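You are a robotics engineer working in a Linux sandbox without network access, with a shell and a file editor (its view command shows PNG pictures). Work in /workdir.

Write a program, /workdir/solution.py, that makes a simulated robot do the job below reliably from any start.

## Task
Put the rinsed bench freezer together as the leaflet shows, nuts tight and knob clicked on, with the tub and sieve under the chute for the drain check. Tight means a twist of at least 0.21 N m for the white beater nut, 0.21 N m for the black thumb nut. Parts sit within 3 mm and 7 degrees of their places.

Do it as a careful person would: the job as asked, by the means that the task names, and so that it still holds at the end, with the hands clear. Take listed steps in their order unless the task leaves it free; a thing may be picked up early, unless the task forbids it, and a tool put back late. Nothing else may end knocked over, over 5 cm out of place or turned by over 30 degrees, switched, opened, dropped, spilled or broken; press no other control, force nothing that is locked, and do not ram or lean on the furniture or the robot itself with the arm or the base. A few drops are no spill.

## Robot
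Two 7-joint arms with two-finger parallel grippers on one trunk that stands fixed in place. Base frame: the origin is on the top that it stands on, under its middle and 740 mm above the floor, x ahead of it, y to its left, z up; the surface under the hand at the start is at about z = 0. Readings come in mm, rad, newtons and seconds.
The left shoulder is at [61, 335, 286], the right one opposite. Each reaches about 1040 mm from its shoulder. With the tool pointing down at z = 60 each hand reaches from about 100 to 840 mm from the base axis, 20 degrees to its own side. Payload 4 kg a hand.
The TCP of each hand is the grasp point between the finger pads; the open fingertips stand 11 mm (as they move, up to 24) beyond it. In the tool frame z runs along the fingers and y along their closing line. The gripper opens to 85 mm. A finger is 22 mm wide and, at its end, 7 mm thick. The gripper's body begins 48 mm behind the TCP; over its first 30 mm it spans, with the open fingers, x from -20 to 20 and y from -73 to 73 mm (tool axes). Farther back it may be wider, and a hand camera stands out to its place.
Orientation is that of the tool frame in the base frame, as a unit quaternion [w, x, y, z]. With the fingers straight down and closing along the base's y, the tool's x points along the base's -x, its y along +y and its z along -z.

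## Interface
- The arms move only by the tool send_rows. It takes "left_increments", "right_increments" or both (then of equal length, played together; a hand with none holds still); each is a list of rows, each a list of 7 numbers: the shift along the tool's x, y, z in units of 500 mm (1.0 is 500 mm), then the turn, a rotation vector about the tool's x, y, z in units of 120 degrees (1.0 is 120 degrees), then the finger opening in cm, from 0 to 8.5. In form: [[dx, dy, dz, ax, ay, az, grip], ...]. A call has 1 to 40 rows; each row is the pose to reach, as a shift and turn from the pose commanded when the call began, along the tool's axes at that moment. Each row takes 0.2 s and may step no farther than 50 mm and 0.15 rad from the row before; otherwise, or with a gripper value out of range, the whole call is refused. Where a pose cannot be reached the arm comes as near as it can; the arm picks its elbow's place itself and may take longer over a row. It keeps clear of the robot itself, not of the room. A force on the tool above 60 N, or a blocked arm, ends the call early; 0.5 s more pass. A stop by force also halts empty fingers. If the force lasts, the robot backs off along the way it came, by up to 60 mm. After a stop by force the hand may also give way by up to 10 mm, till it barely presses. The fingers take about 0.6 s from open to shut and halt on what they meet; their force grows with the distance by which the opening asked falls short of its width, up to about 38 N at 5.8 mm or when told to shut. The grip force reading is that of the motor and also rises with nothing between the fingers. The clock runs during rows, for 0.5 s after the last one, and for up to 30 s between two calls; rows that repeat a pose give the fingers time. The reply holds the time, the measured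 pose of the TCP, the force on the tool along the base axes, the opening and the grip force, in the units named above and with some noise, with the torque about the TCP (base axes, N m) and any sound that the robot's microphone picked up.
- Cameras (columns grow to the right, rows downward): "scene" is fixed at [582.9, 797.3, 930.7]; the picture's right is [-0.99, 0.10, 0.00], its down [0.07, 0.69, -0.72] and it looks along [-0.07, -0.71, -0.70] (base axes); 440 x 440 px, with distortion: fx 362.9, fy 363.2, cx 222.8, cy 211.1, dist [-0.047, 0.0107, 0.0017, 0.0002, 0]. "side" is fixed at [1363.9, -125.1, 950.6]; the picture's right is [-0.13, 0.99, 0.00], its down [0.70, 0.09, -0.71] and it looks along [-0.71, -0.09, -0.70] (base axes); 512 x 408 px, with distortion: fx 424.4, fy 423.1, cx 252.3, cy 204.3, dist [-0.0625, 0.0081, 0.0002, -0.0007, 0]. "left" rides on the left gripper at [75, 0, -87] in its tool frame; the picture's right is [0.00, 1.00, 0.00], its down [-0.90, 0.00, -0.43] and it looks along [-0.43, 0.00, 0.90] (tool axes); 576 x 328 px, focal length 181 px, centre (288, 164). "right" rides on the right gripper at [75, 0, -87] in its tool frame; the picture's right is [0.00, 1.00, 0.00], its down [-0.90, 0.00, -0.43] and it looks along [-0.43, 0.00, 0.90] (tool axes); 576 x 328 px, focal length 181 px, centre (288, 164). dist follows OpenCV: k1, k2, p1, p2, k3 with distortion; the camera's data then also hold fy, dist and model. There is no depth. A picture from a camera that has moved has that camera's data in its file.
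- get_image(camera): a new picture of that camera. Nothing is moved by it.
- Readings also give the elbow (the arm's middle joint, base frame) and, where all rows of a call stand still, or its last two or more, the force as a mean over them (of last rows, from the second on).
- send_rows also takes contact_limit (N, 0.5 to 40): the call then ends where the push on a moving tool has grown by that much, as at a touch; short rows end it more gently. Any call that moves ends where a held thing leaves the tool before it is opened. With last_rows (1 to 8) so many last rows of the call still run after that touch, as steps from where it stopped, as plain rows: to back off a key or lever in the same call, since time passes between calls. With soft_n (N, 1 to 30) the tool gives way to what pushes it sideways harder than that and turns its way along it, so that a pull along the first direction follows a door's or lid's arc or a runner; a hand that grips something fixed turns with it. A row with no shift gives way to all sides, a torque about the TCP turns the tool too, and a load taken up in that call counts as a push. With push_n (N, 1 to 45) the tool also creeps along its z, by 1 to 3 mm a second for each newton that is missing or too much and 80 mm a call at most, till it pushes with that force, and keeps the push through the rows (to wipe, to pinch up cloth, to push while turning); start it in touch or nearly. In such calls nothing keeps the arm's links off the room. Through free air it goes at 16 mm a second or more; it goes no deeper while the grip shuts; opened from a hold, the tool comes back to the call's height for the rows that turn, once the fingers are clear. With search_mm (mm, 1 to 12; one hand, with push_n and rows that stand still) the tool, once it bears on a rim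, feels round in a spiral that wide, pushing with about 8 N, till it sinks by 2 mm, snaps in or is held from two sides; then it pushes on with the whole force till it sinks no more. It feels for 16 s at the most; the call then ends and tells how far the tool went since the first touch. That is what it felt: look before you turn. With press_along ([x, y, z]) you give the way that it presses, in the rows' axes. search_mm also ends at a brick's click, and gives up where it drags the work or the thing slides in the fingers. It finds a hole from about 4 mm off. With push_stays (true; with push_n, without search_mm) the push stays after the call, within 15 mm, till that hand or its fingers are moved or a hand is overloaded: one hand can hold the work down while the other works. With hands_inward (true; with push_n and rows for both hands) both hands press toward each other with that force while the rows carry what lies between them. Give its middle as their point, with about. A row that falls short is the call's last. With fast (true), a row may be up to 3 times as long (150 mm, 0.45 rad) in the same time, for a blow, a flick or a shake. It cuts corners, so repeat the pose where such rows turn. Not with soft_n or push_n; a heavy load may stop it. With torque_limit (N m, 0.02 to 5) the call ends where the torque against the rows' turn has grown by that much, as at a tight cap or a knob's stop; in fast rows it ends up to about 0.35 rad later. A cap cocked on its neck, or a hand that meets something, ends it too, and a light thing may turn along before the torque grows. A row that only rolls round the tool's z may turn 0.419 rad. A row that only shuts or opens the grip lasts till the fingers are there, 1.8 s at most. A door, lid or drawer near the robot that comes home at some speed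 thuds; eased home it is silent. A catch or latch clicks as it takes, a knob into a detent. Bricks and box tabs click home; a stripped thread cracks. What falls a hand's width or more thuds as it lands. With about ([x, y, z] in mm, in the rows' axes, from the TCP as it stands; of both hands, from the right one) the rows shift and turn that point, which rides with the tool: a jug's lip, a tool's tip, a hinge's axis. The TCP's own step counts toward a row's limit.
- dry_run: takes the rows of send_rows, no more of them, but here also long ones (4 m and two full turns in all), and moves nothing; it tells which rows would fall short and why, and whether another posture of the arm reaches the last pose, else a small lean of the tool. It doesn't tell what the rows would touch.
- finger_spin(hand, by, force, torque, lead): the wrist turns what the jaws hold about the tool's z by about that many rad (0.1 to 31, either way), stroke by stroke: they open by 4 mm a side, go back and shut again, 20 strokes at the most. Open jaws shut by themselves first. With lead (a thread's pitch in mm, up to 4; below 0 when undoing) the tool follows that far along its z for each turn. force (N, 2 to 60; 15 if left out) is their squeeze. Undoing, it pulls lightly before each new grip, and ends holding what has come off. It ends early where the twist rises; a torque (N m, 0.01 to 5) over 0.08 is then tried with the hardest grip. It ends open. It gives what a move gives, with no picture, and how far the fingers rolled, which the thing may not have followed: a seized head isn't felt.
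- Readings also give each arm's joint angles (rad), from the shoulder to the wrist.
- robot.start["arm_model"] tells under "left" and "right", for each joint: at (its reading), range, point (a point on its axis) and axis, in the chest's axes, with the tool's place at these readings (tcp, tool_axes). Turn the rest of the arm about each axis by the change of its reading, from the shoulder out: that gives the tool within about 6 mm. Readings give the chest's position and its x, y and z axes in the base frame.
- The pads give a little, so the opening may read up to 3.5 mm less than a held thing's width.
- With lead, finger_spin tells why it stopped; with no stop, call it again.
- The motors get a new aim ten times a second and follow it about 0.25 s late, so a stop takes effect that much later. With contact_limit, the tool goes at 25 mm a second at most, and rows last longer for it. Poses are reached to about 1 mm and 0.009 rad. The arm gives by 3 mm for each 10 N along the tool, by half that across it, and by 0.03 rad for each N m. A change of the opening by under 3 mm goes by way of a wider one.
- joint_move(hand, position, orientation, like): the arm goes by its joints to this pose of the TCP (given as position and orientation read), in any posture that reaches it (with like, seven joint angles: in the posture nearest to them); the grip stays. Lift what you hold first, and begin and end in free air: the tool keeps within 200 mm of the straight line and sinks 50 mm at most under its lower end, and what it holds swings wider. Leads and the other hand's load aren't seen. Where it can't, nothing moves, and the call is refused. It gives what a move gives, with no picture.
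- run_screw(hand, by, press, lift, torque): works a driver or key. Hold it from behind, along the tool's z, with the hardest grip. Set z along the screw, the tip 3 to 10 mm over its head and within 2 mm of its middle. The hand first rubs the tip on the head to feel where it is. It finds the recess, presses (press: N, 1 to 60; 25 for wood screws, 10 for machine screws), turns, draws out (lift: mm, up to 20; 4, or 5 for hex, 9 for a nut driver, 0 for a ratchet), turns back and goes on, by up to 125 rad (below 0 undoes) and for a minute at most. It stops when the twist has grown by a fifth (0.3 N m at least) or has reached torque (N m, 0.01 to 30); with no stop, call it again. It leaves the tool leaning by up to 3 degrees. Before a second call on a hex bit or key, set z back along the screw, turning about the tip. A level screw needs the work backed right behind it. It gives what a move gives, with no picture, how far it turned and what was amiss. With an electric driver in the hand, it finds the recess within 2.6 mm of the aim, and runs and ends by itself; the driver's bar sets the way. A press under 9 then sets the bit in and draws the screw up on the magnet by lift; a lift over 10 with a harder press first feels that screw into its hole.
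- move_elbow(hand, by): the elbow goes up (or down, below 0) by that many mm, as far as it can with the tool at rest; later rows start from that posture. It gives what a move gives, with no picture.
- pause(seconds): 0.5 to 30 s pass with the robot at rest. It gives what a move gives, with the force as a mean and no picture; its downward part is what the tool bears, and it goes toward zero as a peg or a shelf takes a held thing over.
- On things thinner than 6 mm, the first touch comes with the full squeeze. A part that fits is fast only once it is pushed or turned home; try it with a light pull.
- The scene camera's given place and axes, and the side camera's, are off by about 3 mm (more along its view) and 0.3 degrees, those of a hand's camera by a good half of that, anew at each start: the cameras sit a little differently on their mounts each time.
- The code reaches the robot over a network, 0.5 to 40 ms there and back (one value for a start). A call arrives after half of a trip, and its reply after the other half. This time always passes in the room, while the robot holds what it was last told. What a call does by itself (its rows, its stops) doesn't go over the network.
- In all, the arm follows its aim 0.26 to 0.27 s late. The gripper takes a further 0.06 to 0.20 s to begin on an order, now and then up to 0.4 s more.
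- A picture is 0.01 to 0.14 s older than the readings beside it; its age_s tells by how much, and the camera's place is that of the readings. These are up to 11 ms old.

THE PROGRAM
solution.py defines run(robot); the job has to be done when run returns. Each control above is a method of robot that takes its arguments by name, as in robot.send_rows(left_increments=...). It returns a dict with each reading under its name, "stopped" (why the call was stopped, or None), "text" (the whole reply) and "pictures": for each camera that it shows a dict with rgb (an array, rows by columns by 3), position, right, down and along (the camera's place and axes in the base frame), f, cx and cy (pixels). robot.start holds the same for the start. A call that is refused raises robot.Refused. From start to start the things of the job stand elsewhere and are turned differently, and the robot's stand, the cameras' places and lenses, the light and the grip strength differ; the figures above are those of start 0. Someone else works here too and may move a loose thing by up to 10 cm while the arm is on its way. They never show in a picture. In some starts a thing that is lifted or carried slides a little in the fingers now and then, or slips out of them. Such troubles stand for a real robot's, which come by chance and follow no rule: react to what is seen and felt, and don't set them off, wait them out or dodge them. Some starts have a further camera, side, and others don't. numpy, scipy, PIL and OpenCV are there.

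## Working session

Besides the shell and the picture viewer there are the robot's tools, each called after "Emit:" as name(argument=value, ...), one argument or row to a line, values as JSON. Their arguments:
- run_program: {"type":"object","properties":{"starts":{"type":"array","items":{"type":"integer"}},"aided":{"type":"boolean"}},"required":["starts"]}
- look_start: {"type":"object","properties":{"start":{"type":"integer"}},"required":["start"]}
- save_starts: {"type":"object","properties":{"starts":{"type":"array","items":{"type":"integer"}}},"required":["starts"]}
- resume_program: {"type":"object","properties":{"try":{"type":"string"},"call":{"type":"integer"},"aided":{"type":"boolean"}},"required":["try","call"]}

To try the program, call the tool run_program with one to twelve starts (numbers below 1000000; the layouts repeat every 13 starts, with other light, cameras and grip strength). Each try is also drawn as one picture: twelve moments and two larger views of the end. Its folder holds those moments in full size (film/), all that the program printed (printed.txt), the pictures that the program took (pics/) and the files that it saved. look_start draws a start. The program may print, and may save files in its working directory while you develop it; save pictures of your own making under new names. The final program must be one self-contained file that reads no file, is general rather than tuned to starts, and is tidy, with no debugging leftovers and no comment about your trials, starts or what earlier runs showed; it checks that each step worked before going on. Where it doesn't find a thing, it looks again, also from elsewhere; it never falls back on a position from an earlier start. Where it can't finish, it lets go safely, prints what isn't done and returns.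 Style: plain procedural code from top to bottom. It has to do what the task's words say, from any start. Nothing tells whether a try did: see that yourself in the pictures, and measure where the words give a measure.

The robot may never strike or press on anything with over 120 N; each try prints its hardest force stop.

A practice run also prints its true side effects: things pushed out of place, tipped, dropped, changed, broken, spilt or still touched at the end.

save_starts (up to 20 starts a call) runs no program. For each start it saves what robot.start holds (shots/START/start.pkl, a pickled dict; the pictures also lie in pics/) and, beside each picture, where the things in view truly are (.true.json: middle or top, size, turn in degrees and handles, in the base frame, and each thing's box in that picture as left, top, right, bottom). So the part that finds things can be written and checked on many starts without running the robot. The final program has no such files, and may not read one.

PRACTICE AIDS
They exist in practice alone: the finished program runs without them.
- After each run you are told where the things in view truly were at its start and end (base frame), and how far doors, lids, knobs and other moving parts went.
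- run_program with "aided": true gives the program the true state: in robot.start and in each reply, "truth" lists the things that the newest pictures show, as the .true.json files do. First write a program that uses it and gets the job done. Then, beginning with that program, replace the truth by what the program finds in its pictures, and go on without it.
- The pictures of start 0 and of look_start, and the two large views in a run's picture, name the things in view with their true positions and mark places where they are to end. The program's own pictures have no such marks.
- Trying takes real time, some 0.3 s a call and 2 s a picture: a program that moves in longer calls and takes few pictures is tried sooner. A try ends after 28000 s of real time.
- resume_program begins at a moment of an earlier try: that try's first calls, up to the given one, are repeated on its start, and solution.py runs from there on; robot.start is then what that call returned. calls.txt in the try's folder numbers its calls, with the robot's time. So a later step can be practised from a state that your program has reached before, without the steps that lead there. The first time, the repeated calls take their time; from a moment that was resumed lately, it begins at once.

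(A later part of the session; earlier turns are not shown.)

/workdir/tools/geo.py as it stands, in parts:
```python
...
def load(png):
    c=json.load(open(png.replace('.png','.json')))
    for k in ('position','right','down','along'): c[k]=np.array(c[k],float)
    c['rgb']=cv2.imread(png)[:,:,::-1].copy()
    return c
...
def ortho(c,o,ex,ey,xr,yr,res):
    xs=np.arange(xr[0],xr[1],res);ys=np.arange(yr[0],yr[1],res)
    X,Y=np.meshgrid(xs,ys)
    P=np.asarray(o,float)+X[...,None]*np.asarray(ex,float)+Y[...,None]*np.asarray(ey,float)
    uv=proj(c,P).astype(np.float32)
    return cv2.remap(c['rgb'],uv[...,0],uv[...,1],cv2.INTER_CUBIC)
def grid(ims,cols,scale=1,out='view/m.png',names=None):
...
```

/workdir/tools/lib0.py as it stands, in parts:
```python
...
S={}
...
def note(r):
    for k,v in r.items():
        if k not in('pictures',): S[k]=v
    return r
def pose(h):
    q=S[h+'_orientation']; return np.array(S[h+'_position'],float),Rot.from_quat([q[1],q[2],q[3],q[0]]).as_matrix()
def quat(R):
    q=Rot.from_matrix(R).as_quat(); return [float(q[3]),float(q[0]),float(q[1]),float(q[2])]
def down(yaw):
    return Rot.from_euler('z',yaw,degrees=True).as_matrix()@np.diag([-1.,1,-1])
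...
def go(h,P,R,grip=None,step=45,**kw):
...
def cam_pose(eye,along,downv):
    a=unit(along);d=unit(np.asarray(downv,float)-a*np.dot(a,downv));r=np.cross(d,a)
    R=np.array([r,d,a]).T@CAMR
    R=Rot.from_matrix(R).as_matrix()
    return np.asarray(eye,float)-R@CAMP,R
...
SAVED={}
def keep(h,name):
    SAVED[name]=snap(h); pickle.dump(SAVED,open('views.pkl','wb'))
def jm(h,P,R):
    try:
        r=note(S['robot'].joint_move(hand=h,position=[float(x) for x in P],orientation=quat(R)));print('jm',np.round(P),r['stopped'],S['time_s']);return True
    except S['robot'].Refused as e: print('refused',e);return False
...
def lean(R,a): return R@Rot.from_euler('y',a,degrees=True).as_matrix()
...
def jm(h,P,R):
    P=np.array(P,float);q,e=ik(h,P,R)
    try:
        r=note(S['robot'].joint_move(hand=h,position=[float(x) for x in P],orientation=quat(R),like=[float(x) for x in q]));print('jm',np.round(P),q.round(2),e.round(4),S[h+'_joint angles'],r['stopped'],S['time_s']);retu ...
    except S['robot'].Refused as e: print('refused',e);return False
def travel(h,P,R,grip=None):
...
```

View /workdir/view/m.png

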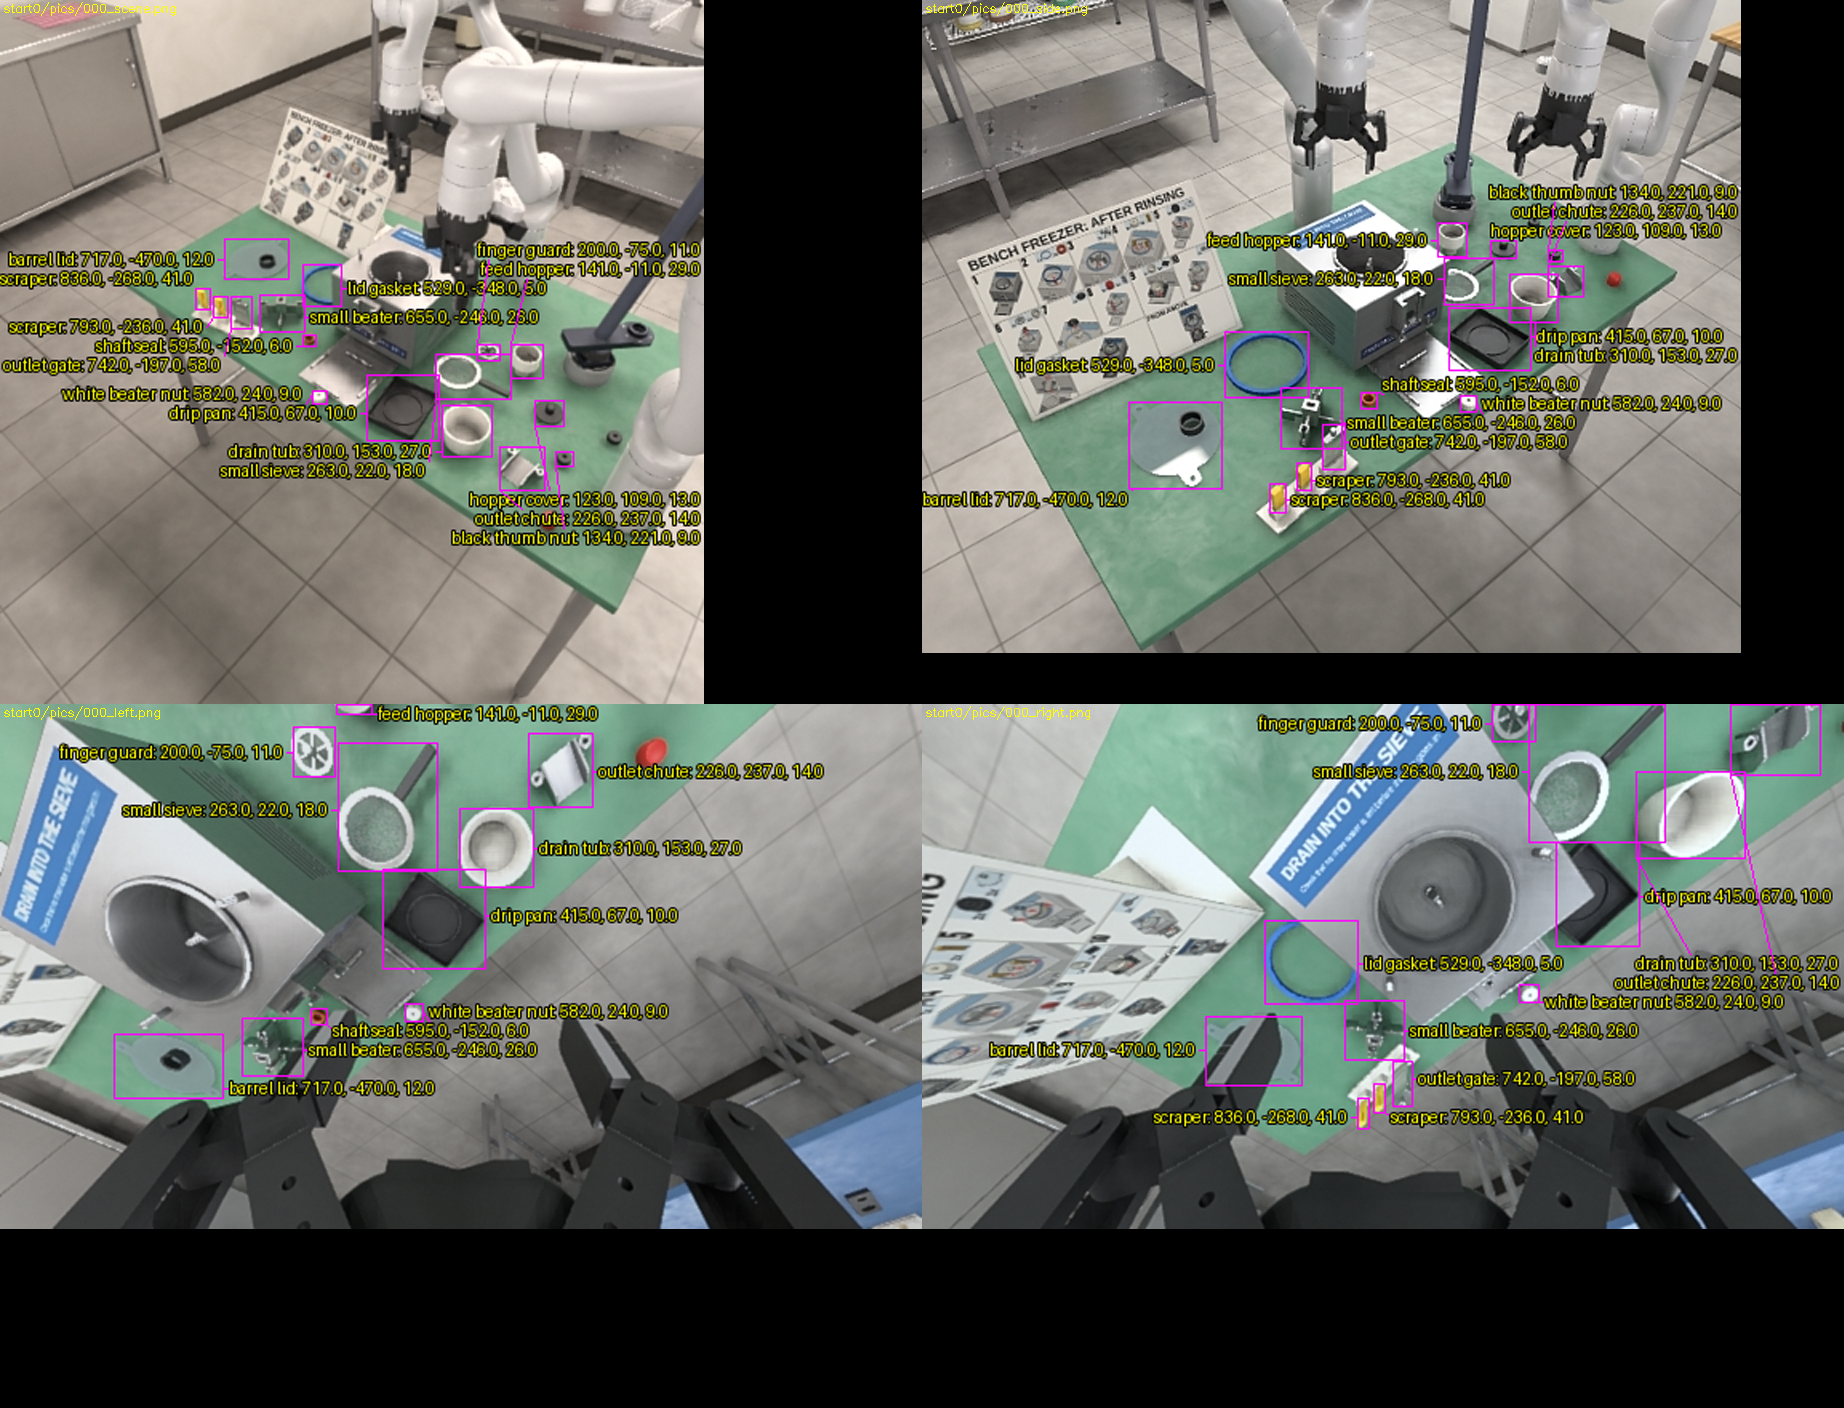

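```bash
cd /workdir; cat > /tmp/a.py <<'E'
import sys;sys.path.insert(0,'tools')
from geo import *
import json,glob
ims=[];names=[]
for s in (1,3,5,11,14,16,18,24):
    T={}
    for f in glob.glob(f'shots/{s}/pics/*.true.json'):
        for t in json.load(open(f))['things']: T[t['name']]=t
    g=T['lid gasket'];b=T['small beater'];print(s,g['centre'],g['size'],g['tilt'],g['foot_top_z'],b['centre'],b['yaw'],b['tilt'],b['foot_top_z'])
    c=load(f'shots/{s}/pics/000_right.png')
    ims.append(ortho(c,[g['centre'][0],g['centre'][1],10],[0,1,0],[1,0,0],(-150,150),(-130,170),0.7));names.append(s)
grid(ims,4,1,'view/m.png',names)
E
python3 /tmp/a.py
```

```text
1 [388.0, -464.0, 5.0] [154.0, 154.0, 10.0] 0 [0.0, 10.0] [467.0, -418.0, 26.0] 138.0 0 [0.0, 52.0]
3 [420.0, -450.0, 5.0] [154.0, 154.0, 10.0] 0 [0.0, 10.0] [358.0, -472.0, 27.0] 158.0 1 [-1.0, 54.0]
5 [358.0, -452.0, 5.0] [154.0, 154.0, 10.0] 0 [0.0, 10.0] [409.0, -469.0, 27.0] 119.0 1 [0.0, 54.0]
11 [381.0, -459.0, 5.0] [154.0, 154.0, 10.0] 0 [0.0, 10.0] [471.0, -428.0, 26.0] 122.0 0 [0.0, 52.0]
14 [388.0, -464.0, 5.0] [154.0, 154.0, 10.0] 0 [0.0, 10.0] [467.0, -418.0, 26.0] 138.0 0 [0.0, 52.0]
16 [420.0, -450.0, 5.0] [154.0, 154.0, 10.0] 0 [0.0, 10.0] [357.0, -472.0, 27.0] 158.0 1 [-1.0, 54.0]
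18 [358.0, -452.0, 5.0] [154.0, 154.0, 10.0] 0 [0.0, 10.0] [409.0, -469.0, 27.0] 119.0 1 [0.0, 54.0]
24 [381.0, -459.0, 5.0] [154.0, 154.0, 10.0] 0 [0.0, 10.0] [471.0, -428.0, 26.0] 122.0 0 [0.0, 52.0]
```

View /workdir/view/m.png

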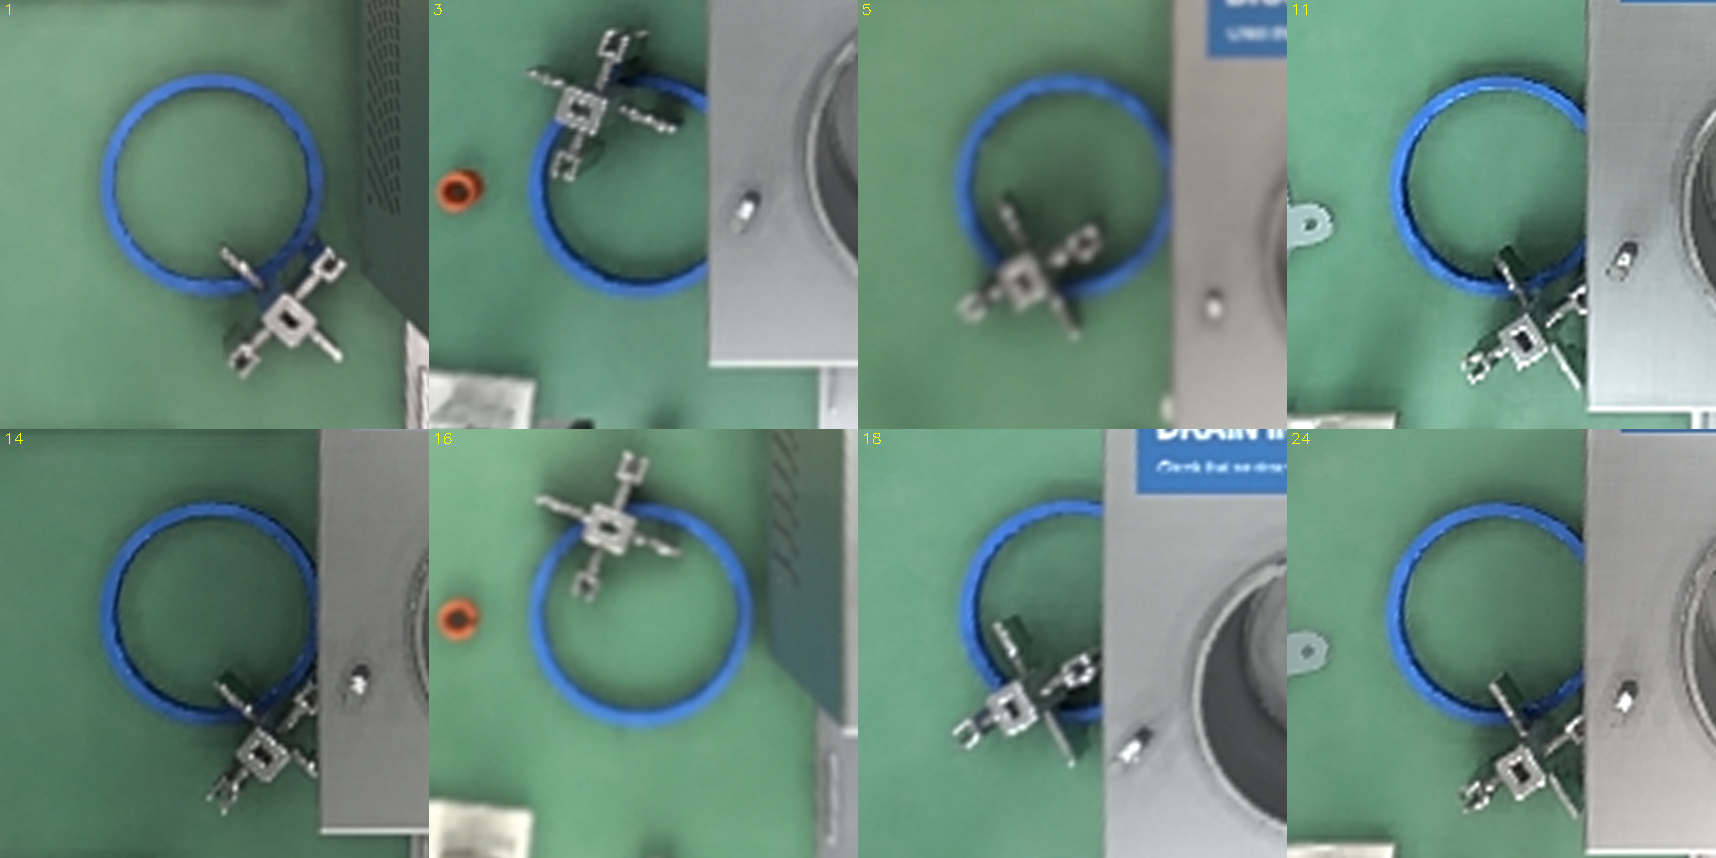

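```bash
cd /workdir; grep -E '^(tr|jm)' runs/007_start7/printed.txt | cut -c1-170 | head -70; python3 - <<'E'
import pickle
d=pickle.load(open('shots/7/start.pkl','rb'))
print(d.keys());import numpy as np
for h in('left','right'):
    print(h,{k:np.round(v,3).tolist() for k,v in d['arm_model'][h].items()})
E
```

```text
jm [380. 450. 350.] [-0.36  0.07  0.    1.64  0.    1.42  0.36] 0.0 [-0.257, 0.068, 0.119, 1.649, -0.009, 1.422, 0.374] None 6.9
jm [ 400. -300.  350.] [ 0.08  0.07  0.    1.65 -0.    1.42 -0.08] 0.0 [0.175, 0.07, 0.099, 1.648, -0.007, 1.424, -0.07] None 14.5
tr left [ 358. -262.  293.] -70 err [-11.6  32.    5.1] 14.46 None [1.112, 1.035, 0.099, 0.188, -0.073, 2.012, -3.004] 193.5 ['left hand out of reach, approached as far a
tr left [ 367. -241.  300.] -120 err [-16.3   9.2  -2.8] 41.51 None [1.072, 1.068, 0.056, 0.122, -0.106, 2.044, -2.815] 195.6 ['left hand out of reach, approached as far 
tr left [580.  75. 250.] 54 err [1.5 6.1 0.5] 7.89 None [3.06, -1.121, 1.51, 1.082, 1.189, 1.817, 1.002] 345.3 ['left hand out of reach, approached as far as the arm can:
tr left [580.  76. 250.] -106 err [ -0.4   0.6 -17. ] 0.55 None [3.058, -1.066, 1.667, 1.122, 1.077, 1.698, -2.342] 357.9 ['left hand out of reach, approached as far as t
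tr left [560. -69. 250.] 130 err [ 19.9 144.  -17.1] 122.75 None [3.061, -1.068, 1.667, 1.117, 1.08, 1.702, -2.316] 358.6 ['left hand out of reach, approached as far as t
tr left [560. -49.  90.] 130 err [ 21.  122.5 138.4] 119.64 None [3.058, -1.091, 1.632, 1.127, 1.114, 1.707, -2.281] 359.3 ['left hand out of reach, approached as far as 
tr left [560. -49.  90.] 180 err [ 21.3 121.3 136.2] 68.66 None [3.06, -1.079, 1.669, 1.124, 1.082, 1.682, -2.248] 361.1 ['left hand out of reach, approached as far as th
tr left [560. -49.  90.] -100 err [ 21.4 119.5 133.6] 10.81 None [3.063, -1.08, 1.672, 1.126, 1.084, 1.677, -2.26] 362.8 ['left hand out of reach, approached as far as th
tr left [581.  71. 250.] -111 err [  2.1   1.2 -16.5] 0.57 None [3.058, -1.08, 1.642, 1.114, 1.098, 1.698, -2.257] 364.6 ['left hand out of reach, approached as far as th
dict_keys(['stopped', 'text', 'time_s', 'left_position', 'left_orientation', 'left_wrist_force', 'left_torque', 'left_width', 'left_grasp_force', 'left_joint angles', 'left_elbow', 'right_position', 'right_orientation', 'right_wrist_force', 'right_torque', 'right_width', 'right_grasp_force', 'right_joint angles', 'right_elbow', 'chest position', 'chest axes', 'pictures', 'arm_model'])Traceback (most recent call last):
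  File "<stdin>", line 5, in <module>
    return _wrapfunc(a, 'round', decimals=decimals, out=out)
    return _wrapit(obj, method, *args, **kwds)
    result = getattr(arr, method)(*args, **kwds)
numpy._core._exceptions._UFuncOutputCastingError: Cannot cast ufunc 'multiply' output from dtype('float64') to dtype('bool') with casting rule 'same_kind'
```

```bash
cd /workdir; cat ex4.py | head -60; ls runs/007_start7 runs/007_start7/film; head -20 runs/007_start7/calls.txt
```

```text
def tr(h,P,R):
    import io,contextlib
    with contextlib.redirect_stdout(io.StringIO()) as f: travel(h,P,R)
    p,Q=pose(h)
    if np.linalg.norm(p-P)>4: print(f.getvalue())
def shot(h,name,P,R):
    tr(h,P,R);note(S['robot'].pause(seconds=0.5));keep(h,name)
def err(h,P,R):
    p,Q=pose(h);return np.round(p-P,1),np.round(np.degrees(Rot.from_matrix(Q@R.T).as_rotvec()),2)
def run(robot):
    S['robot']=robot;note(robot.start)
    T={t['name']:(np.array(t['centre']),t['foot_top_z'][1],t['yaw']) for t in robot.start['truth']}
    jm('left',[380,450,350],down(180));jm('right',[400,-300,350],down(180))
    O=np.array([356,-251,0.]);h='right'
    for P,y in(([356,-251,300],180),([356,-251,250],180),([500,-300,250],120)):
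        P=np.array(P,float);R=down(y);tr(h,P,R);print('arrive',*err(h,P,R))
        for i in range(2): note(robot.pause(seconds=0.5));print('  pause',*err(h,P,R))
        for i in range(3):
            note(robot.send_rows(right_increments=rows_to(h,[(P,R)],85)));print('  fix',*err(h,P,R))
        for i in range(3):
            P=P-[0,0,8];note(robot.send_rows(right_increments=rows_to(h,[(P,R)],85),contact_limit=5));print('  down',*err(h,P,R),S['time_s'])
    def aim(h,name,target,yaw,pitch,roll,dist):
        R=lean(down(yaw),pitch)@Rot.from_euler('x',roll,degrees=True).as_matrix()
        d=unit([-0.25,0,1]);shot(h,name,np.array(target)-R@(CAMP+d*dist),R)
    c=O+[-30,0,172]
    for k,(y,p,r) in enumerate([(270,0,0),(270,30,0),(270,-20,0),(180,0,0),(180,30,0),(180,0,25),(180,0,-25),(90,0,0),(90,30,0),(90,-20,0),(30,0,0)]):
        aim(h,f'calR{k}',c,y,p,r,210)
    for k,y in enumerate((30,90,180,270)):
        shot(h,f'shaft{k}',O+[0,0,222]+rz(y)@[30,0,0],down(y))
    shot(h,'studA0',O+[20,-92,228],down(270));shot(h,'studA1',O+[20,-92,228],down(180));shot(h,'studA2',O+[20,-92,228],down(90))
    shot(h,'studB2',O+[20,92,228],down(90));shot(h,'studB1',O+[20,92,228],down(180));shot(h,'studB0',O+[20,92,228],down(270))
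    shot(h,'guide0',O+[113,-40,222],down(270));shot(h,'guide1',O+[90,0,222],down(180));shot(h,'guide2',O+[113,40,222],down(90))
    tr(h,O+[160,0,230],down(90));shot(h,'guide3',O+[150,30,175],down(90));tr(h,O+[160,0,230],down(180));shot(h,'guide4',O+[135,0,175],down(180));shot(h,'guide5',O+[160,0,110],down(180))
    tr(h,O+[160,0,230],down(180));tr(h,O+[160,0,230],down(270));shot(h,'guide6',O+[150,-30,175],down(270))
    tr(h,O+[160,0,260],down(180))
    c=T['lid gasket'][0];tr(h,[c[0]+40,c[1],260],down(180));shot(h,'gasket0',[c[0]+20,c[1],90],down(180));shot(h,'gasket1',[c[0]+20,c[1]-30,90],down(110));tr(h,[c[0]+60,c[1]-30,260],down(180))
    tr(h,[560,-570,260],down(180))
    for k,(y,dy) in enumerate([(40,-580),(20,-610),(20,-520)]):
        R=lean(down(y),-35);tr(h,[560,dy,200],R);shot(h,f'rack{k}',[570,dy,135],R)
    tr(h,[450,-520,350],down(180))
    h='left';c=O+[-20,50,172]
    for k,(y,p,r) in enumerate([(180,0,0),(240,0,0),(290,0,0),(290,-20,0),(290,20,0),(240,0,20),(120,20,0),(60,20,0)]):
        if k==0: tr(h,[400,0,350],down(180))
        aim(h,f'calL{k}',c,y,p,r,230)
    tr(h,[400,50,330],down(180))
    T['red knob']=(np.array([538,203,0.]),24,0)
    for name in('small sieve','feed hopper','finger guard','hopper cover','outlet chute','red knob','black thumb nut','drain tub','drip pan'):
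        c,top,yaw=T[name];hd=heading(h,c)
        big=name in('small sieve','drip pan')
        for k,a in enumerate((-100,0,100)):
            y=hd+180+a
            if name=='small sieve': y=(150,200,270)[k]
            if name=='drip pan': y=(130,180,260)[k]
            z=top+(70 if big else 25)
            if k==0: tr(h,[c[0],c[1],250],down(y))
            shot(h,f'{name}{k}',np.array([c[0],c[1]+(20 if big else 0),z]),down(y))
        p,Q=pose(h);tr(h,[p[0],p[1],250],Q)
runs/007_start7:
calls.txt
film
film.png
pics
printed.txt
solution.py
views.pkl

runs/007_start7/film:
00_0s.png
01_25s.png
02_43s.png
03_68s.png
04_86s.png
05_115s.png
06_139s.png
07_176s.png
08_206s.png
09_260s.png
10_304s.png
11_365s.png
1 6.9 s joint_move
2 14.5 s joint_move
3 15.4 s send_rows
4 16.4 s pause
5 17.5 s pause
6 18.2 s send_rows
7 18.9 s send_rows
8 19.6 s send_rows
9 20.6 s send_rows
10 21.5 s send_rows
11 22.3 s send_rows
12 23.0 s send_rows
13 24.0 s pause
14 25.0 s pause
15 25.7 s send_rows
16 26.5 s send_rows
17 27.2 s send_rows
18 28.1 s send_rows
19 28.9 s send_rows
20 29.7 s send_rows
```

```bash
cd /workdir; python3 - <<'E'
import pickle,numpy as np
d=pickle.load(open('shots/7/start.pkl','rb'))
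for h in('left','right'):
    print(h,d['arm_model'][h])
E
grep -E '^(tr|jm)' runs/004_start0/printed.txt runs/005_start7/printed.txt | cut -d: -f2- | cut -c1-125 | head -90
```

```text
left {'at': [0.44646, 0.38694, -0.20543, 1.15227, 0.07714, 1.60972, 2.50699], 'range': [[-3.05433, 3.05433], [-2.19911, 2.19911], [-3.05433, 3.05433], [0.03491, 2.53073], [-3.05433, 3.05433], [-2.04204, 2.04204], [-3.05433, 3.05433]], 'point': [[60.0, 330.0, -128.3], [62.3, 334.8, 0.0], [136.7, 306.3, 194.9], [204.5, 266.9, 390.2], [368.5, 138.4, 398.8], [453.7, 75.6, 402.9], [453.5, 75.4, 235.4]], 'axis': [[0.0, 0.0, -1.0], [0.4318, 0.902, 0.0], [0.3403, -0.1629, 0.9261], [0.5932, 0.8014, -0.077], [0.8049, -0.5921, 0.0388], [0.5925, 0.8056, 0.0], [0.0, 0.0, -1.0]], 'slides': [False, False, False, False, False, False, False], 'tcp': [453.5, 75.4, 93.4], 'tool_axes': [[-1.0, -0.0004, 0.0], [-0.0004, 1.0, 0.0], [0.0, 0.0, -1.0]]}
right {'at': [2.08637, -0.51557, 1.2699, 1.67726, 0.49148, 1.62263, 2.31116], 'range': [[-3.05433, 3.05433], [-2.19911, 2.19911], [-3.05433, 3.05433], [0.03491, 2.53073], [-3.05433, 3.05433], [-2.04204, 2.04204], [-3.05433, 3.05433]], 'point': [[60.0, -330.0, -128.3], [64.7, -327.3, 0.0], [121.4, -414.4, 183.1], [168.3, -501.0, 369.1], [304.5, -343.8, 383.1], [375.8, -265.6, 388.7], [375.8, -265.4, 221.3]], 'axis': [[0.0, 0.0, 1.0], [-0.87, -0.4931, 0.0], [-0.2431, 0.429, -0.87], [-0.6675, 0.5767, 0.4709], [-0.674, -0.7369, -0.0529], [-0.7379, 0.6749, -0.0005], [-0.0011, -0.0004, 1.0]], 'slides': [False, False, False, False, False, False, False], 'tcp': [375.9, -265.3, 79.2], 'tool_axes': [[-1.0, 0.0004, -0.0011], [0.0004, 1.0, 0.0004], [0.0011, 0.0004, -1.0]]}
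jm [ 587. -557.  273.] None 48.0
jm [100. 620. 350.] [-1.44 -0.04  0.    1.76 -0.    1.42 -0.13] 0.0 [-1.354, -0.047, 0.082, 1.766, 0.002, 1.422, -0.133] None
jm [ 450. -520.  350.] [-0.46  0.29  0.    1.37 -0.    1.48  0.46] 0.0 [-0.428, 0.288, 0.038, 1.377, -0.01, 1.473, 0.464] Non
tr right [ 450. -520.  260.] 180 err [ 0.   0.2 -0.7] 0.11 None [-0.428, 0.339, 0.037, 1.602, -0.012, 1.199, 0.466] 16.6 []
tr right [ 611. -371.  260.] -173 err [-1.3  0.3  1.9] 0.16 None [-0.094, 0.614, -0.033, 1.143, 0.019, 1.384, 0.188] 18.5 []
tr right [ 561. -377.   34.] -173 err [ 1.1 -1.3 -0.8] 0.2 None [-0.131, 0.796, -0.051, 1.635, 0.054, 0.714, 0.178] 20.2 []
tr right [ 611. -371.   34.] -173 err [-0.7  1.   0.1] 0.28 None [-0.101, 0.873, -0.047, 1.443, 0.047, 0.831, 0.164] 21.2 []
tr right [ 610. -370.  260.] -173 err [-0.4  0.2  0. ] 0.23 None [-0.105, 0.618, -0.056, 1.145, 0.031, 1.381, 0.176] 23.7 []
tr right [ 490. -466.  260.] 151 err [-0.5  1.5 -0.2] 0.26 None [-0.229, 0.372, 0.108, 1.55, -0.038, 1.216, -0.164] 26.0 []
tr right [ 490. -466.   74.] 61 err [ 0.1 -1.1  0.7] 0.55 None [-0.019, 0.658, 0.433, 1.824, -0.382, 0.74, -1.429] 28.9 []
tr right [ 446. -442.   74.] 151 err [ 0.2  1.1 -0.1] 0.33 None [-0.291, 0.559, -0.007, 1.979, 0.0, 0.6, -0.218] 32.0 []
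tr right [ 490. -466.   74.] 151 err [-0.2 -1.  -0.5] 0.29 None [-0.319, 0.635, -0.005, 1.81, -0.002, 0.698, -0.187] 32.9 []
tr right [ 490. -466.   74.] -119 err [0.2 0.8 0. ] 0.27 None [-0.597, 0.688, -0.442, 1.799, 0.417, 0.747, 0.997] 35.9 []
tr right [ 490. -465.  260.] -119 err [-0.2  0.   1. ] 0.26 None [-0.679, 0.436, -0.553, 1.525, 0.237, 1.248, 1.154] 37.4 []
tr right [ 589. -625.  260.] 173 err [-0.5 -0.9  0.1] 0.16 None [-0.6, 0.784, -0.227, 0.855, 0.157, 1.52, 0.309] 40.5 []
tr right [ 589. -625.  110.] 83 err [ 0.9 -1.  -0.8] 0.6 None [-0.44, 0.878, 0.147, 1.143, -0.122, 1.131, -1.115] 43.4 []
tr right [ 539. -619.  110.] 173 err [-1.  -0.5  0.1] 0.54 None [-0.688, 0.789, -0.26, 1.361, 0.22, 1.014, 0.267] 47.1 []
tr right [ 589. -625.  110.] 173 err [-0.6  0.6 -1.1] 0.43 None [-0.627, 0.894, -0.248, 1.14, 0.213, 1.136, 0.258] 48.2 []
tr right [ 589. -625.  110.] -97 err [0.9 0.2 0.6] 0.25 None [-0.78, 0.958, -0.609, 1.129, 0.525, 1.199, 1.637] 51.2 []
tr right [ 590. -625.  260.] -97 err [-0.8 -0.6  1. ] 0.23 None [-0.752, 0.843, -0.665, 0.85, 0.476, 1.564, 1.712] 52.5 []
tr right [ 596. -572.  260.] 173 err [ 0.  -1.  -1.1] 0.0 None [-0.579, 0.744, -0.354, 0.956, 0.239, 1.475, 0.168] 55.4 []
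tr right [ 596. -572.  110.] 83 err [1.3 1.2 0.6] 0.13 None [-0.415, 0.834, 0.017, 1.229, -0.016, 1.08, -1.26] 58.5 []
tr right [ 546. -566.  110.] 173 err [-1.3 -0.4  0. ] 0.43 None [-0.67, 0.771, -0.382, 1.438, 0.318, 0.991, 0.094] 61.4 []
tr right [ 596. -572.  110.] 173 err [0.5 1.3 0.2] 0.35 None [-0.604, 0.873, -0.367, 1.213, 0.309, 1.115, 0.099] 62.3 []
tr right [ 596. -572.  110.] -97 err [-0.3 -1.6 -1.4] 0.29 None [-0.759, 0.953, -0.719, 1.218, 0.621, 1.183, 1.475] 65.3 []
tr right [ 596. -574.  260.] -97 err [-0.1 -2.2  1.2] 0.36 None [-0.735, 0.827, -0.782, 0.939, 0.543, 1.548, 1.574] 66.6 []
tr right [ 383. -685.  260.] 110 err [ 0.   1.7 -0.7] 0.34 None [-0.976, 0.452, -0.218, 1.442, 0.096, 1.255, -0.469] 71.1 []
tr right [ 383. -685.   46.] 20 err [-1.6 -0.8 -0.6] 0.63 None [-0.719, 0.737, 0.182, 1.726, -0.182, 0.7, -1.805] 74.0 []
tr right [ 366. -638.   46.] 110 err [ 0.3 -0.3  0.6] 0.54 None [-0.958, 0.682, -0.244, 1.883, 0.271, 0.606, -0.67] 77.0 []
tr right [ 383. -685.   46.] 110 err [0.  0.3 0.2] 0.12 None [-0.993, 0.75, -0.244, 1.717, 0.255, 0.705, -0.607] 77.9 []
tr right [ 383. -685.   46.] -160 err [ 0.1  0.3 -0.5] 0.3 None [-1.234, 0.853, -0.658, 1.707, 0.681, 0.827, 0.607] 80.9 []
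tr right [ 383. -685.  260.] -160 err [-1.2  0.1  1.4] 0.43 None [-1.342, 0.579, -0.864, 1.424, 0.445, 1.335, 0.803] 82.6 []
tr right [ 604. -509.  260.] 173 err [-0.3 -0.8 -2.3] 0.28 None [-0.609, 0.757, -0.656, 1.03, 0.433, 1.48, -0.066] 85.3 []
tr right [ 604. -509.  130.] 83 err [-0.6  0.7  0.9] 0.18 None [-0.461, 0.794, -0.272, 1.278, 0.22, 1.098, -1.531] 89.0 []
tr right [ 554. -503.  130.] 173 err [ 0.1  0.2 -0.5] 0.35 None [-0.716, 0.785, -0.679, 1.47, 0.529, 1.073, -0.19] 92.0 []
tr right [ 604. -509.  130.] 173 err [0.8 0.1 0.6] 0.28 None [-0.635, 0.878, -0.649, 1.255, 0.525, 1.18, -0.157] 92.9 []
tr right [ 604. -509.  130.] -97 err [0.  0.  0.9] 0.61 None [-0.766, 0.988, -0.988, 1.269, 0.813, 1.283, 1.232] 95.8 []
tr right [ 604. -509.  260.] -97 err [ 0.3  0.1 -1.4] 0.3 None [-0.728, 0.867, -1.045, 1.03, 0.721, 1.571, 1.335] 98.0 []
tr right [ 608. -430.  260.] 150 err [0.2 0.2 0.7] 0.19 None [-0.482, 0.712, -0.637, 1.1, 0.4, 1.447, -0.602] 101.5 []
tr right [ 565. -405.   40.] 150 err [ 0.2 -1.  -0.2] 0.31 None [-0.454, 0.867, -0.517, 1.597, 0.545, 0.826, -0.808] 103.2 []
tr right [ 608. -430.   40.] 150 err [ 0.1 -0.8 -0.6] 0.37 None [-0.468, 0.949, -0.539, 1.41, 0.552, 0.934, -0.745] 104.9 []
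tr right [ 608. -431.  350.] 150 err [0.1 0.8 1.2] 0.39 None [-0.433, 0.689, -0.646, 0.831, 0.396, 1.716, -0.56] 107.1 []
tr right [ 450. -600.  400.] 180 err [-0.6 -1.1 -0.1] 0.38 None [-1.033, 0.494, -0.81, 1.049, 0.356, 1.721, 0.346] 108.8 []
tr left [100. 620. 260.] -90 err [-0.5  0.1 -0.7] 0.0 None [-1.34, 0.021, 0.103, 2.002, -0.003, 1.119, -0.122] 110.1 []
tr left [236.  12. 260.] 133 err [ 1.9  0.5 -1.4] 0.54 None [-1.145, -0.588, -1.607, 1.78, -0.593, 1.381, 0.476] 114.3 []
tr left [202.  49.  83.] 133 err [0.9 1.  0.7] 0.24 None [-1.26, -0.745, -1.888, 2.225, -0.962, 0.909, 0.81] 116.0 []
tr left [236.  12.  83.] 133 err [-0.8  0.1 -0.3] 0.12 None [-1.346, -0.813, -1.929, 2.073, -0.958, 0.984, 0.764] 116.9 []
tr left [235.  12. 260.] 133 err [-0.9 -1.5  0.8] 0.43 None [-1.121, -0.571, -1.6, 1.791, -0.592, 1.367, 0.464] 118.5 []
tr left [267. 187. 260.] 146 err [ 0.9 -0.8 -0.1] 0.39 None [-1.056, -0.387, -1.213, 2.065, -0.379, 1.241, 0.593] 120.1 []
tr left [226. 215.  47.] 146 err [ 7.6 -4.8 35.4] 0.3 None [-1.686, -0.55, -1.857, 2.531, -0.935, 0.668, 1.194] 122.2 ['left 
tr left [267. 187.  47.] 146 err [-0.1 -0.7  0.4] 0.31 None [-1.845, -0.698, -2.044, 2.449, -1.14, 0.684, 1.311] 123.2 []
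tr left [267. 186. 260.] 146 err [-1.3  0.6  0.6] 0.49 None [-1.094, -0.456, -1.164, 2.075, -0.442, 1.283, 0.689] 124.9 []
tr left [405. 219. 260.] 166 err [ 0.8  0.2 -0.5] 0.29 None [-1.894, -0.545, -1.653, 1.785, -0.555, 1.347, 0.611] 126.4 []
tr left [356. 231.  51.] 166 err [-0.3 -0.3 -1. ] 0.29 None [-2.124, -0.777, -2.035, 2.257, -1.051, 0.803, 1.073] 128.1 []
tr left [405. 219.  51.] 166 err [ 0.2 -0.1  0.9] 0.39 None [-2.161, -0.841, -2.039, 2.094, -1.012, 0.897, 0.977] 129.0 []
tr left [405. 219. 260.] 166 err [-1.7  0.5  1. ] 0.83 None [-1.873, -0.531, -1.639, 1.799, -0.55, 1.333, 0.607] 130.6 []
tr left [560. -69. 260.] 173 err [-0.2  1.4 -3.3] 0.38 None [-2.232, -1.031, -1.948, 0.613, -0.965, 1.817, -0.206] 132.9 []
tr left [510. -63.  90.] 173 err [1.3 0.2 0.6] 0.36 None [-1.991, -1.134, -1.972, 1.183, -1.009, 1.396, 0.014] 134.4 []
tr left [560. -69.  90.] 173 err [ 0.   0.2 -0.9] 0.47 None [-2.126, -1.196, -1.995, 0.951, -1.019, 1.48, -0.052] 135.4 []
tr left [560. -69. 260.] 173 err [-0.8 -0.8  1.3] 0.2 None [-2.236, -1.03, -1.946, 0.595, -0.969, 1.827, -0.216] 137.7 []
tr left [580.  75. 260.] 151 err [ 1.  -0.3 -0.1] 0.34 None [-2.299, -0.876, -2.023, 0.986, -0.763, 1.642, 0.518] 139.8 []
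tr left [536.  99.  78.] 151 err [ 0.   0.3 -1.2] 0.31 None [-2.19, -0.998, -2.091, 1.494, -0.906, 1.187, 0.754] 141.5 []
tr left [580.  75.  78.] 151 err [ 0.3 -0.4  0.7] 0.25 None [-2.257, -1.07, -2.103, 1.276, -0.906, 1.281, 0.66] 142.5 []
tr left [580.  75. 260.] 151 err [-1.8  1.3  0.8] 0.23 None [-2.292, -0.871, -2.016, 1.0, -0.764, 1.641, 0.525] 144.2 []
tr left [364. -52. 260.] 163 err [0.7 0.5 0.3] 0.32 None [-1.632, -0.75, -1.852, 1.382, -0.716, 1.522, 0.019] 146.6 []
tr left [316. -37. 106.] 163 err [-0.4 -3.1  0. ] 0.27 None [-1.536, -0.881, -1.96, 1.765, -0.902, 1.148, 0.169] 148.7 []
tr left [364. -52. 106.] 163 err [-0.1  1.2 -0.9] 0.34 None [-1.658, -0.932, -1.986, 1.628, -0.906, 1.208, 0.178] 149.7 []
tr left [364. -51. 260.] 163 err [-0.8  0.2  2.4] 0.49 None [-1.625, -0.74, -1.854, 1.389, -0.709, 1.517, 0.021] 151.0 []
tr left [371. 101. 260.] 121 err [ 0.1 -0.2 -2. ] 0.14 None [-1.716, -0.456, -1.923, 1.726, -0.447, 1.278, 0.92] 152.9 []
tr left [371. 101.  53.] 31 err [-0.8  0.6  0. ] 0.48 None [-2.192, -0.639, -2.616, 2.032, -0.534, 0.613, 2.538] 155.9 []
tr left [345. 144.  53.] 121 err [0.1 0.6 0.8] 0.51 None [-1.993, -0.7, -2.224, 2.175, -0.908, 0.719, 1.429] 158.9 []
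tr left [371. 101.  53.] 121 err [ 0.2 -0.7 -0.4] 0.4 None [-1.95, -0.768, -2.231, 2.023, -0.869, 0.798, 1.279] 159.8 []
tr left [371. 101.  53.] -149 err [ 0.4  0.5 -0.6] 0.4 None [-1.801, -0.955, -1.915, 2.023, -1.089, 1.044, -0.106] 162.8 []
tr left [371. 102. 260.] -149 err [0.2 1.1 0.6] 0.27 None [-1.623, -0.663, -1.583, 1.723, -0.67, 1.443, -0.407] 164.3 []
tr left [608. 207. 260.] 164 err [ 0.2  0.4 -2.1] 0.53 None [-2.513, -0.824, -2.077, 1.073, -0.693, 1.588, 0.524] 166.4 []
tr left [560. 221.  43.] 164 err [-0.2 -1.1  0.8] 0.4 None [-2.443, -0.983, -2.197, 1.593, -0.895, 1.04, 0.796] 168.1 []
tr left [608. 207.  43.] 164 err [ 1.1  0.7 -1.2] 0.42 None [-2.503, -1.066, -2.199, 1.37, -0.883, 1.155, 0.693] 169.1 []
```

```bash
cd /workdir; grep -E '^(arrive|  )' runs/007_start7/printed.txt | head -40; python3 - <<'E'
import pickle,numpy as np
d=pickle.load(open('shots/7/start.pkl','rb'))
print(d['text'])
E
```

```text
arrive [ 0.   0.6 -1. ] [-0.11 -0.11 -0.34]
  pause [ 0.2  0.3 -0.9] [ 0.    0.   -0.23]
  pause [ 0.2  0.3 -0.9] [ 0.    0.   -0.23]
  fix [-0.2  0.5  0.4] [ 0.    0.   -0.23]
  fix [ 0.6 -0.5  0.6] [0.   0.   0.23]
  fix [-0.3  0.2  0.1] [0.   0.   0.23]
  down [-0.6 -0.1 -0.2] [ 0.    0.   -0.23] 20.6
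  down [-0.1 -0.2 -0.4] [ 0.    0.11 -0.34] 21.5
  down [ 0.4 -0.2  0.5] [0.   0.   0.34] 22.3
arrive [0.6 0.2 0.3] [0.   0.11 0.34]
  pause [0.5 0.2 0.8] [0.   0.   0.34]
  pause [0.5 0.2 0.7] [0.   0.   0.34]
  fix [-0.2 -0.7 -0.5] [ 0.    0.11 -0.23]
  fix [-0.2  0.8 -0.5] [ 0.    0.   -0.23]
  fix [ 0.  -0.6  0.4] [0.   0.   0.23]
  down [-0.6  0.5 -0.3] [ 0.    0.   -0.23] 28.1
  down [ 0.7 -0.4 -0.2] [0.   0.   0.34] 28.9
  down [-0.1  1.   0.1] [ 0.    0.   -0.23] 29.7
arrive [-0.2 -1.   0.4] [-0.27 -0.24 -0.26]
  pause [-0.5 -0.8  0.6] [-0.23 -0.4  -0.  ]
  pause [-0.5 -0.8  0.5] [-0.23 -0.4  -0.  ]
  fix [0.3 0.2 0.4] [ 0.1  -0.06 -0.  ]
  fix [0.3 0.2 0.4] [ 0.1  -0.06 -0.  ]
  fix [ 0.2  0.2 -0.7] [ 0.1  -0.06 -0.  ]
  down [-0.4 -0.7  0. ] [-0.28  0.43 -0.  ] 36.9
  down [-0.3 -0.4 -0.1] [ 0.21  0.14 -0.  ] 37.7
  down [-0.2  1.1  0. ] [ 0.21  0.14 -0.  ] 38.6
time_s: 0.0
left_position: [453.6, 75.6, 379.2]
left_orientation: [0.0, 0.0, 1.0, 0.0]
left_wrist_force: [0.0, -0.4, 0.5]
left_torque: [-0.01, -0.02, -0.01]
left_width: 85.0
left_grasp_force: 0.1
left_joint angles: [0.447, 0.387, -0.206, 1.152, 0.077, 1.609, 2.506]
left_elbow: [202.1, 266.3, 676.7]
right_position: [376.0, -265.2, 365.0]
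right_orientation: [0.001, 0.0, 1.0, 0.0]
right_wrist_force: [-0.1, -0.8, 0.1]
right_torque: [0.02, -0.03, 0.0]
right_width: 85.5
right_grasp_force: 0.1
right_joint angles: [2.086, -0.515, 1.271, 1.677, 0.492, 1.623, 2.311]
right_elbow: [168.4, -500.4, 654.4]
chest position: [-0.0, -0.1, 285.9]
chest axes: [[1.0, 0.0004, 0.0], [-0.0004, 1.0, 0.0], [0.0, 0.0, 1.0]]
```

```bash
cd /workdir; cat > ex5.py <<'E'
def shot(h,name):
    note(S['robot'].pause(seconds=0.5));keep(h,name);SAVED[name]['S']={k:v for k,v in S.items() if k not in('robot','truth')}
def run(robot):
    S['robot']=robot;note(robot.start)
    jm('right',[450,-120,330],down(180))
    P,R=cam_pose([450,150,400],[0,-1,0],[1,0,0])
    try: note(robot.joint_move(hand='left',position=[float(x) for x in P],orientation=quat(R)))
    except robot.Refused as e: print(e)
    print(pose('left'),S['time_s'])
    shot('left','side85');shot('right','own85')
    travel('right',[450,-120,330],down(270));shot('left','b85')
    travel('right',[450,-120,330],down(90));shot('left','a85')
    for w in(65,45,28,12,0):
        go('right',[450,-120,330],down(90),w);note(robot.pause(seconds=1));shot('left',f'a{w}');shot('right',f'own{w}');print(w,S['right_width'])
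    travel('right',[450,-120,330],down(180));shot('left','side0')
    travel('right',[500,-500,330],down(180),85)
    for by in(-40,100,100):
        t=S['time_s'];p=pose('right')[0]
        r=note(robot.move_elbow(hand='right',by=by));print('elbow',by,S['time_s']-t,pose('right')[0]-p,S['right_joint angles'],S['right_elbow'],r['text'][:300])
    travel('right',[350,-300,330],down(100));travel('right',[300,-150,330],down(120));
    t=S['time_s'];r=note(robot.move_elbow(hand='right',by=100));print('elbow',S['time_s']-t,S['right_joint angles'],S['right_elbow'],r['text'][:300])
    travel('right',[450,-550,330],down(180));
    t=S['time_s'];r=note(robot.move_elbow(hand='right',by=100));print('elbow',S['time_s']-t,S['right_joint angles'],S['right_elbow'],r['text'][:300])
    t=S['time_s'];jm('right',[450,-550,330],down(180));print(S['time_s']-t)
    t=S['time_s'];jm('right',[500,-450,330],down(90));print(S['time_s']-t)
    jm('left',[300,150,300],down(20));shot('left','pole0')
    travel('left',[300,150,300],down(40));travel('left',[300,100,250],lean(down(40),-30));shot('left','pole1')
    travel('left',[300,100,250],lean(down(200),30));shot('left','pole2')
    travel('left',[300,100,300],lean(down(110),0));shot('left','pole3')
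    keep('scene','scene');keep('side','side')
E
cat tools/lib0.py ex5.py > solution.py
```

```text
(no output)
```

Emit:
run_program(
  starts=[7],
  aided=true,
)

```text
start 7: the program ran to its end; ended at 122 s after 73 calls; force stops 0; side effects: none; picture: runs/008_start7/film.png
truly, at the start (base frame, mm): shaft seal middle [611.0, -371.0, 6.0], turned 7.0 degrees; lid gasket middle [313.0, -439.0, 5.0], turned 115.0 degrees; small beater middle [490.0, -466.0, 26.0], turned 151.0 degrees; scraper middle [589.0, -625.0, 41.0], turned 83.0 degrees; scraper middle [596.0, -572.0, 41.0], turned 83.0 degrees; barrel lid middle [383.0, -685.0, 12.0], turned 20.0 degrees; feed hopper middle [236.0, 12.0, 29.0], turned -137.0 degrees; finger guard middle [267.0, 187.0, 11.0], turned -34.0 degrees; hopper cover middle [405.0, 219.0, 13.0], turned 166.0 degrees; outlet gate middle [604.0, -509.0, 58.0], turned 83.0 degrees; drip pan middle [560.0, -69.0, 10.0], turned 83.0 degrees; drain tub middle [580.0, 75.0, 27.0], turned 61.0 degrees; small sieve middle [364.0, -52.0, 18.0], turned 73.0 degrees; outlet chute middle [371.0, 101.0, 14.0], turned 121.0 degrees; white beater nut middle [608.0, -430.0, 9.0], turned -30.0 degrees; black thumb nut middle [608.0, 207.0, 9.0], turned -106.0 degrees
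truly, at the end (base frame, mm): shaft seal middle [611.0, -371.0, 6.0], turned 7.0 degrees; lid gasket middle [313.0, -439.0, 5.0], turned 115.0 degrees; small beater middle [490.0, -466.0, 26.0], turned 151.0 degrees; scraper middle [589.0, -625.0, 41.0], turned 83.0 degrees; scraper middle [596.0, -572.0, 41.0], turned 83.0 degrees; barrel lid middle [383.0, -685.0, 12.0], turned 20.0 degrees; feed hopper middle [236.0, 12.0, 29.0], turned -137.0 degrees; finger guard middle [267.0, 187.0, 11.0], turned -34.0 degrees; hopper cover middle [405.0, 219.0, 13.0], turned 166.0 degrees; outlet gate middle [604.0, -509.0, 58.0], turned 83.0 degrees; drip pan middle [560.0, -69.0, 10.0], turned 83.0 degrees; drain tub middle [580.0, 75.0, 27.0], turned 61.0 degrees; small sieve middle [364.0, -52.0, 18.0], turned 73.0 degrees; outlet chute middle [371.0, 101.0, 14.0], turned 121.0 degrees; white beater nut middle [608.0, -430.0, 9.0], turned -30.0 degrees; black thumb nut middle [608.0, 207.0, 9.0], turned -106.0 degrees
w: [358.0, 341.1,
elbow 100 0.9000000000000057 [ 0.   0.2 -0.3] [-0.168, 0.393, 0.316, 1.306, -0.12, 1.459, 0.475] [219.7, -363.4, 673.8] time_s: 73.7
left_position: [480.2, 39.2, 399.4]
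left_orientation: [0.155, -0.159, -0.689, 0.69]
left_wrist_force: [-0.4, -0.5, 0.2]
left_torque: [-0.02, -0.05, 0.0]
left_width: 85.0
left_grasp_force: 0.0
left_joint angles: [-0.023, 0.792, -0.075, 1.4, -1.278, 1.878, -2.482]
left_elbow: [358.0, 341.
tr right [ 350. -300.  330.] 100 err [-0.3 -0.8 -0.9] 0.21 None [0.328, -0.045, 0.223, 1.831, 0.009, 1.354, -1.503] 77.2 []
tr right [ 300. -150.  330.] 120 err [-1.   1.   0.4] 0.25 None [0.569, -0.012, -0.073, 1.796, 0.0, 1.361, -1.693] 78.5 []
elbow 0.7999999999999972 [0.567, -0.012, -0.072, 1.798, -0.002, 1.36, -1.689] [59.3, -337.3, 706.6] time_s: 79.3
left_position: [480.1, 39.2, 399.5]
left_orientation: [0.155, -0.159, -0.689, 0.69]
left_wrist_force: [-0.3, -0.2, 0.1]
left_torque: [-0.03, -0.01, -0.02]
left_width: 85.0
left_grasp_force: 0.0
left_joint angles: [-0.023, 0.792, -0.075, 1.4, -1.278, 1.878, -2.482]
left_elbow: [360.0, 34
tr right [ 450. -550.  330.] 180 err [1.9 0.1 0.3] 0.2 None [-0.309, 0.339, 0.3, 1.381, -0.099, 1.44, 0.607] 82.4 []
elbow 0.7999999999999972 [-0.307, 0.335, 0.298, 1.386, -0.098, 1.435, 0.607] [191.3, -378.7, 685.2] time_s: 83.2
left_position: [480.2, 39.1, 399.4]
left_orientation: [0.155, -0.159, -0.689, 0.69]
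left_wrist_force: [0.5, 0.7, 0.5]
left_torque: [0.0, 0.07, 0.0]
left_width: 85.0
left_grasp_force: 0.0
left_joint angles: [-0.023, 0.792, -0.075, 1.4, -1.278, 1.878, -2.482]
left_elbow: [360.0, 340.7, 57
jm [ 450. -550.  330.] [-0.52  0.33  0.    1.38 -0.    1.43  0.52] 0.0 [-0.492, 0.33, 0.035, 1.384, -0.01, 1.426, 0.529] None 84.7
1.5
jm [ 500. -450.  330.] [-0.27  0.35  0.    1.35 -0.    1.44 -1.3 ] 0.0 [-0.279, 0.351, -0.017, 1.353, 0.009, 1.435, -1.307] None 90.6
5.8999999999999915
jm [300. 150. 300.] [ 0.64  0.    0.    1.88 -0.    1.26  2.15] 0.0 [0.527, 0.007, -0.113, 1.878, 0.003, 1.257, 2.152] None 104.7
tr left [300. 150. 300.] 40 err [-0.4  0.1  0.4] 0.21 None [0.524, 0.005, -0.113, 1.878, -0.002, 1.26, 1.805] 106.8 []
tr left [300. 100. 250.] 40 err [-0.1 -0.6  0.7] 0.24 None [1.08, 0.225, -0.162, 1.946, 0.555, 1.23, 0.942] 108.2 []
tr left [300. 100. 250.] -160 err [-0.1  0.6  0.3] 0.4 None [1.058, 0.115, -0.211, 2.094, 0.646, 1.061, -1.977] 116.1 []
tr left [300. 100. 300.] 110 err [ 0.3 -0.5 -0.1] 0.34 None [0.955, 0.077, 0.215, 1.805, -0.023, 1.264, 0.487] 120.9 []
```

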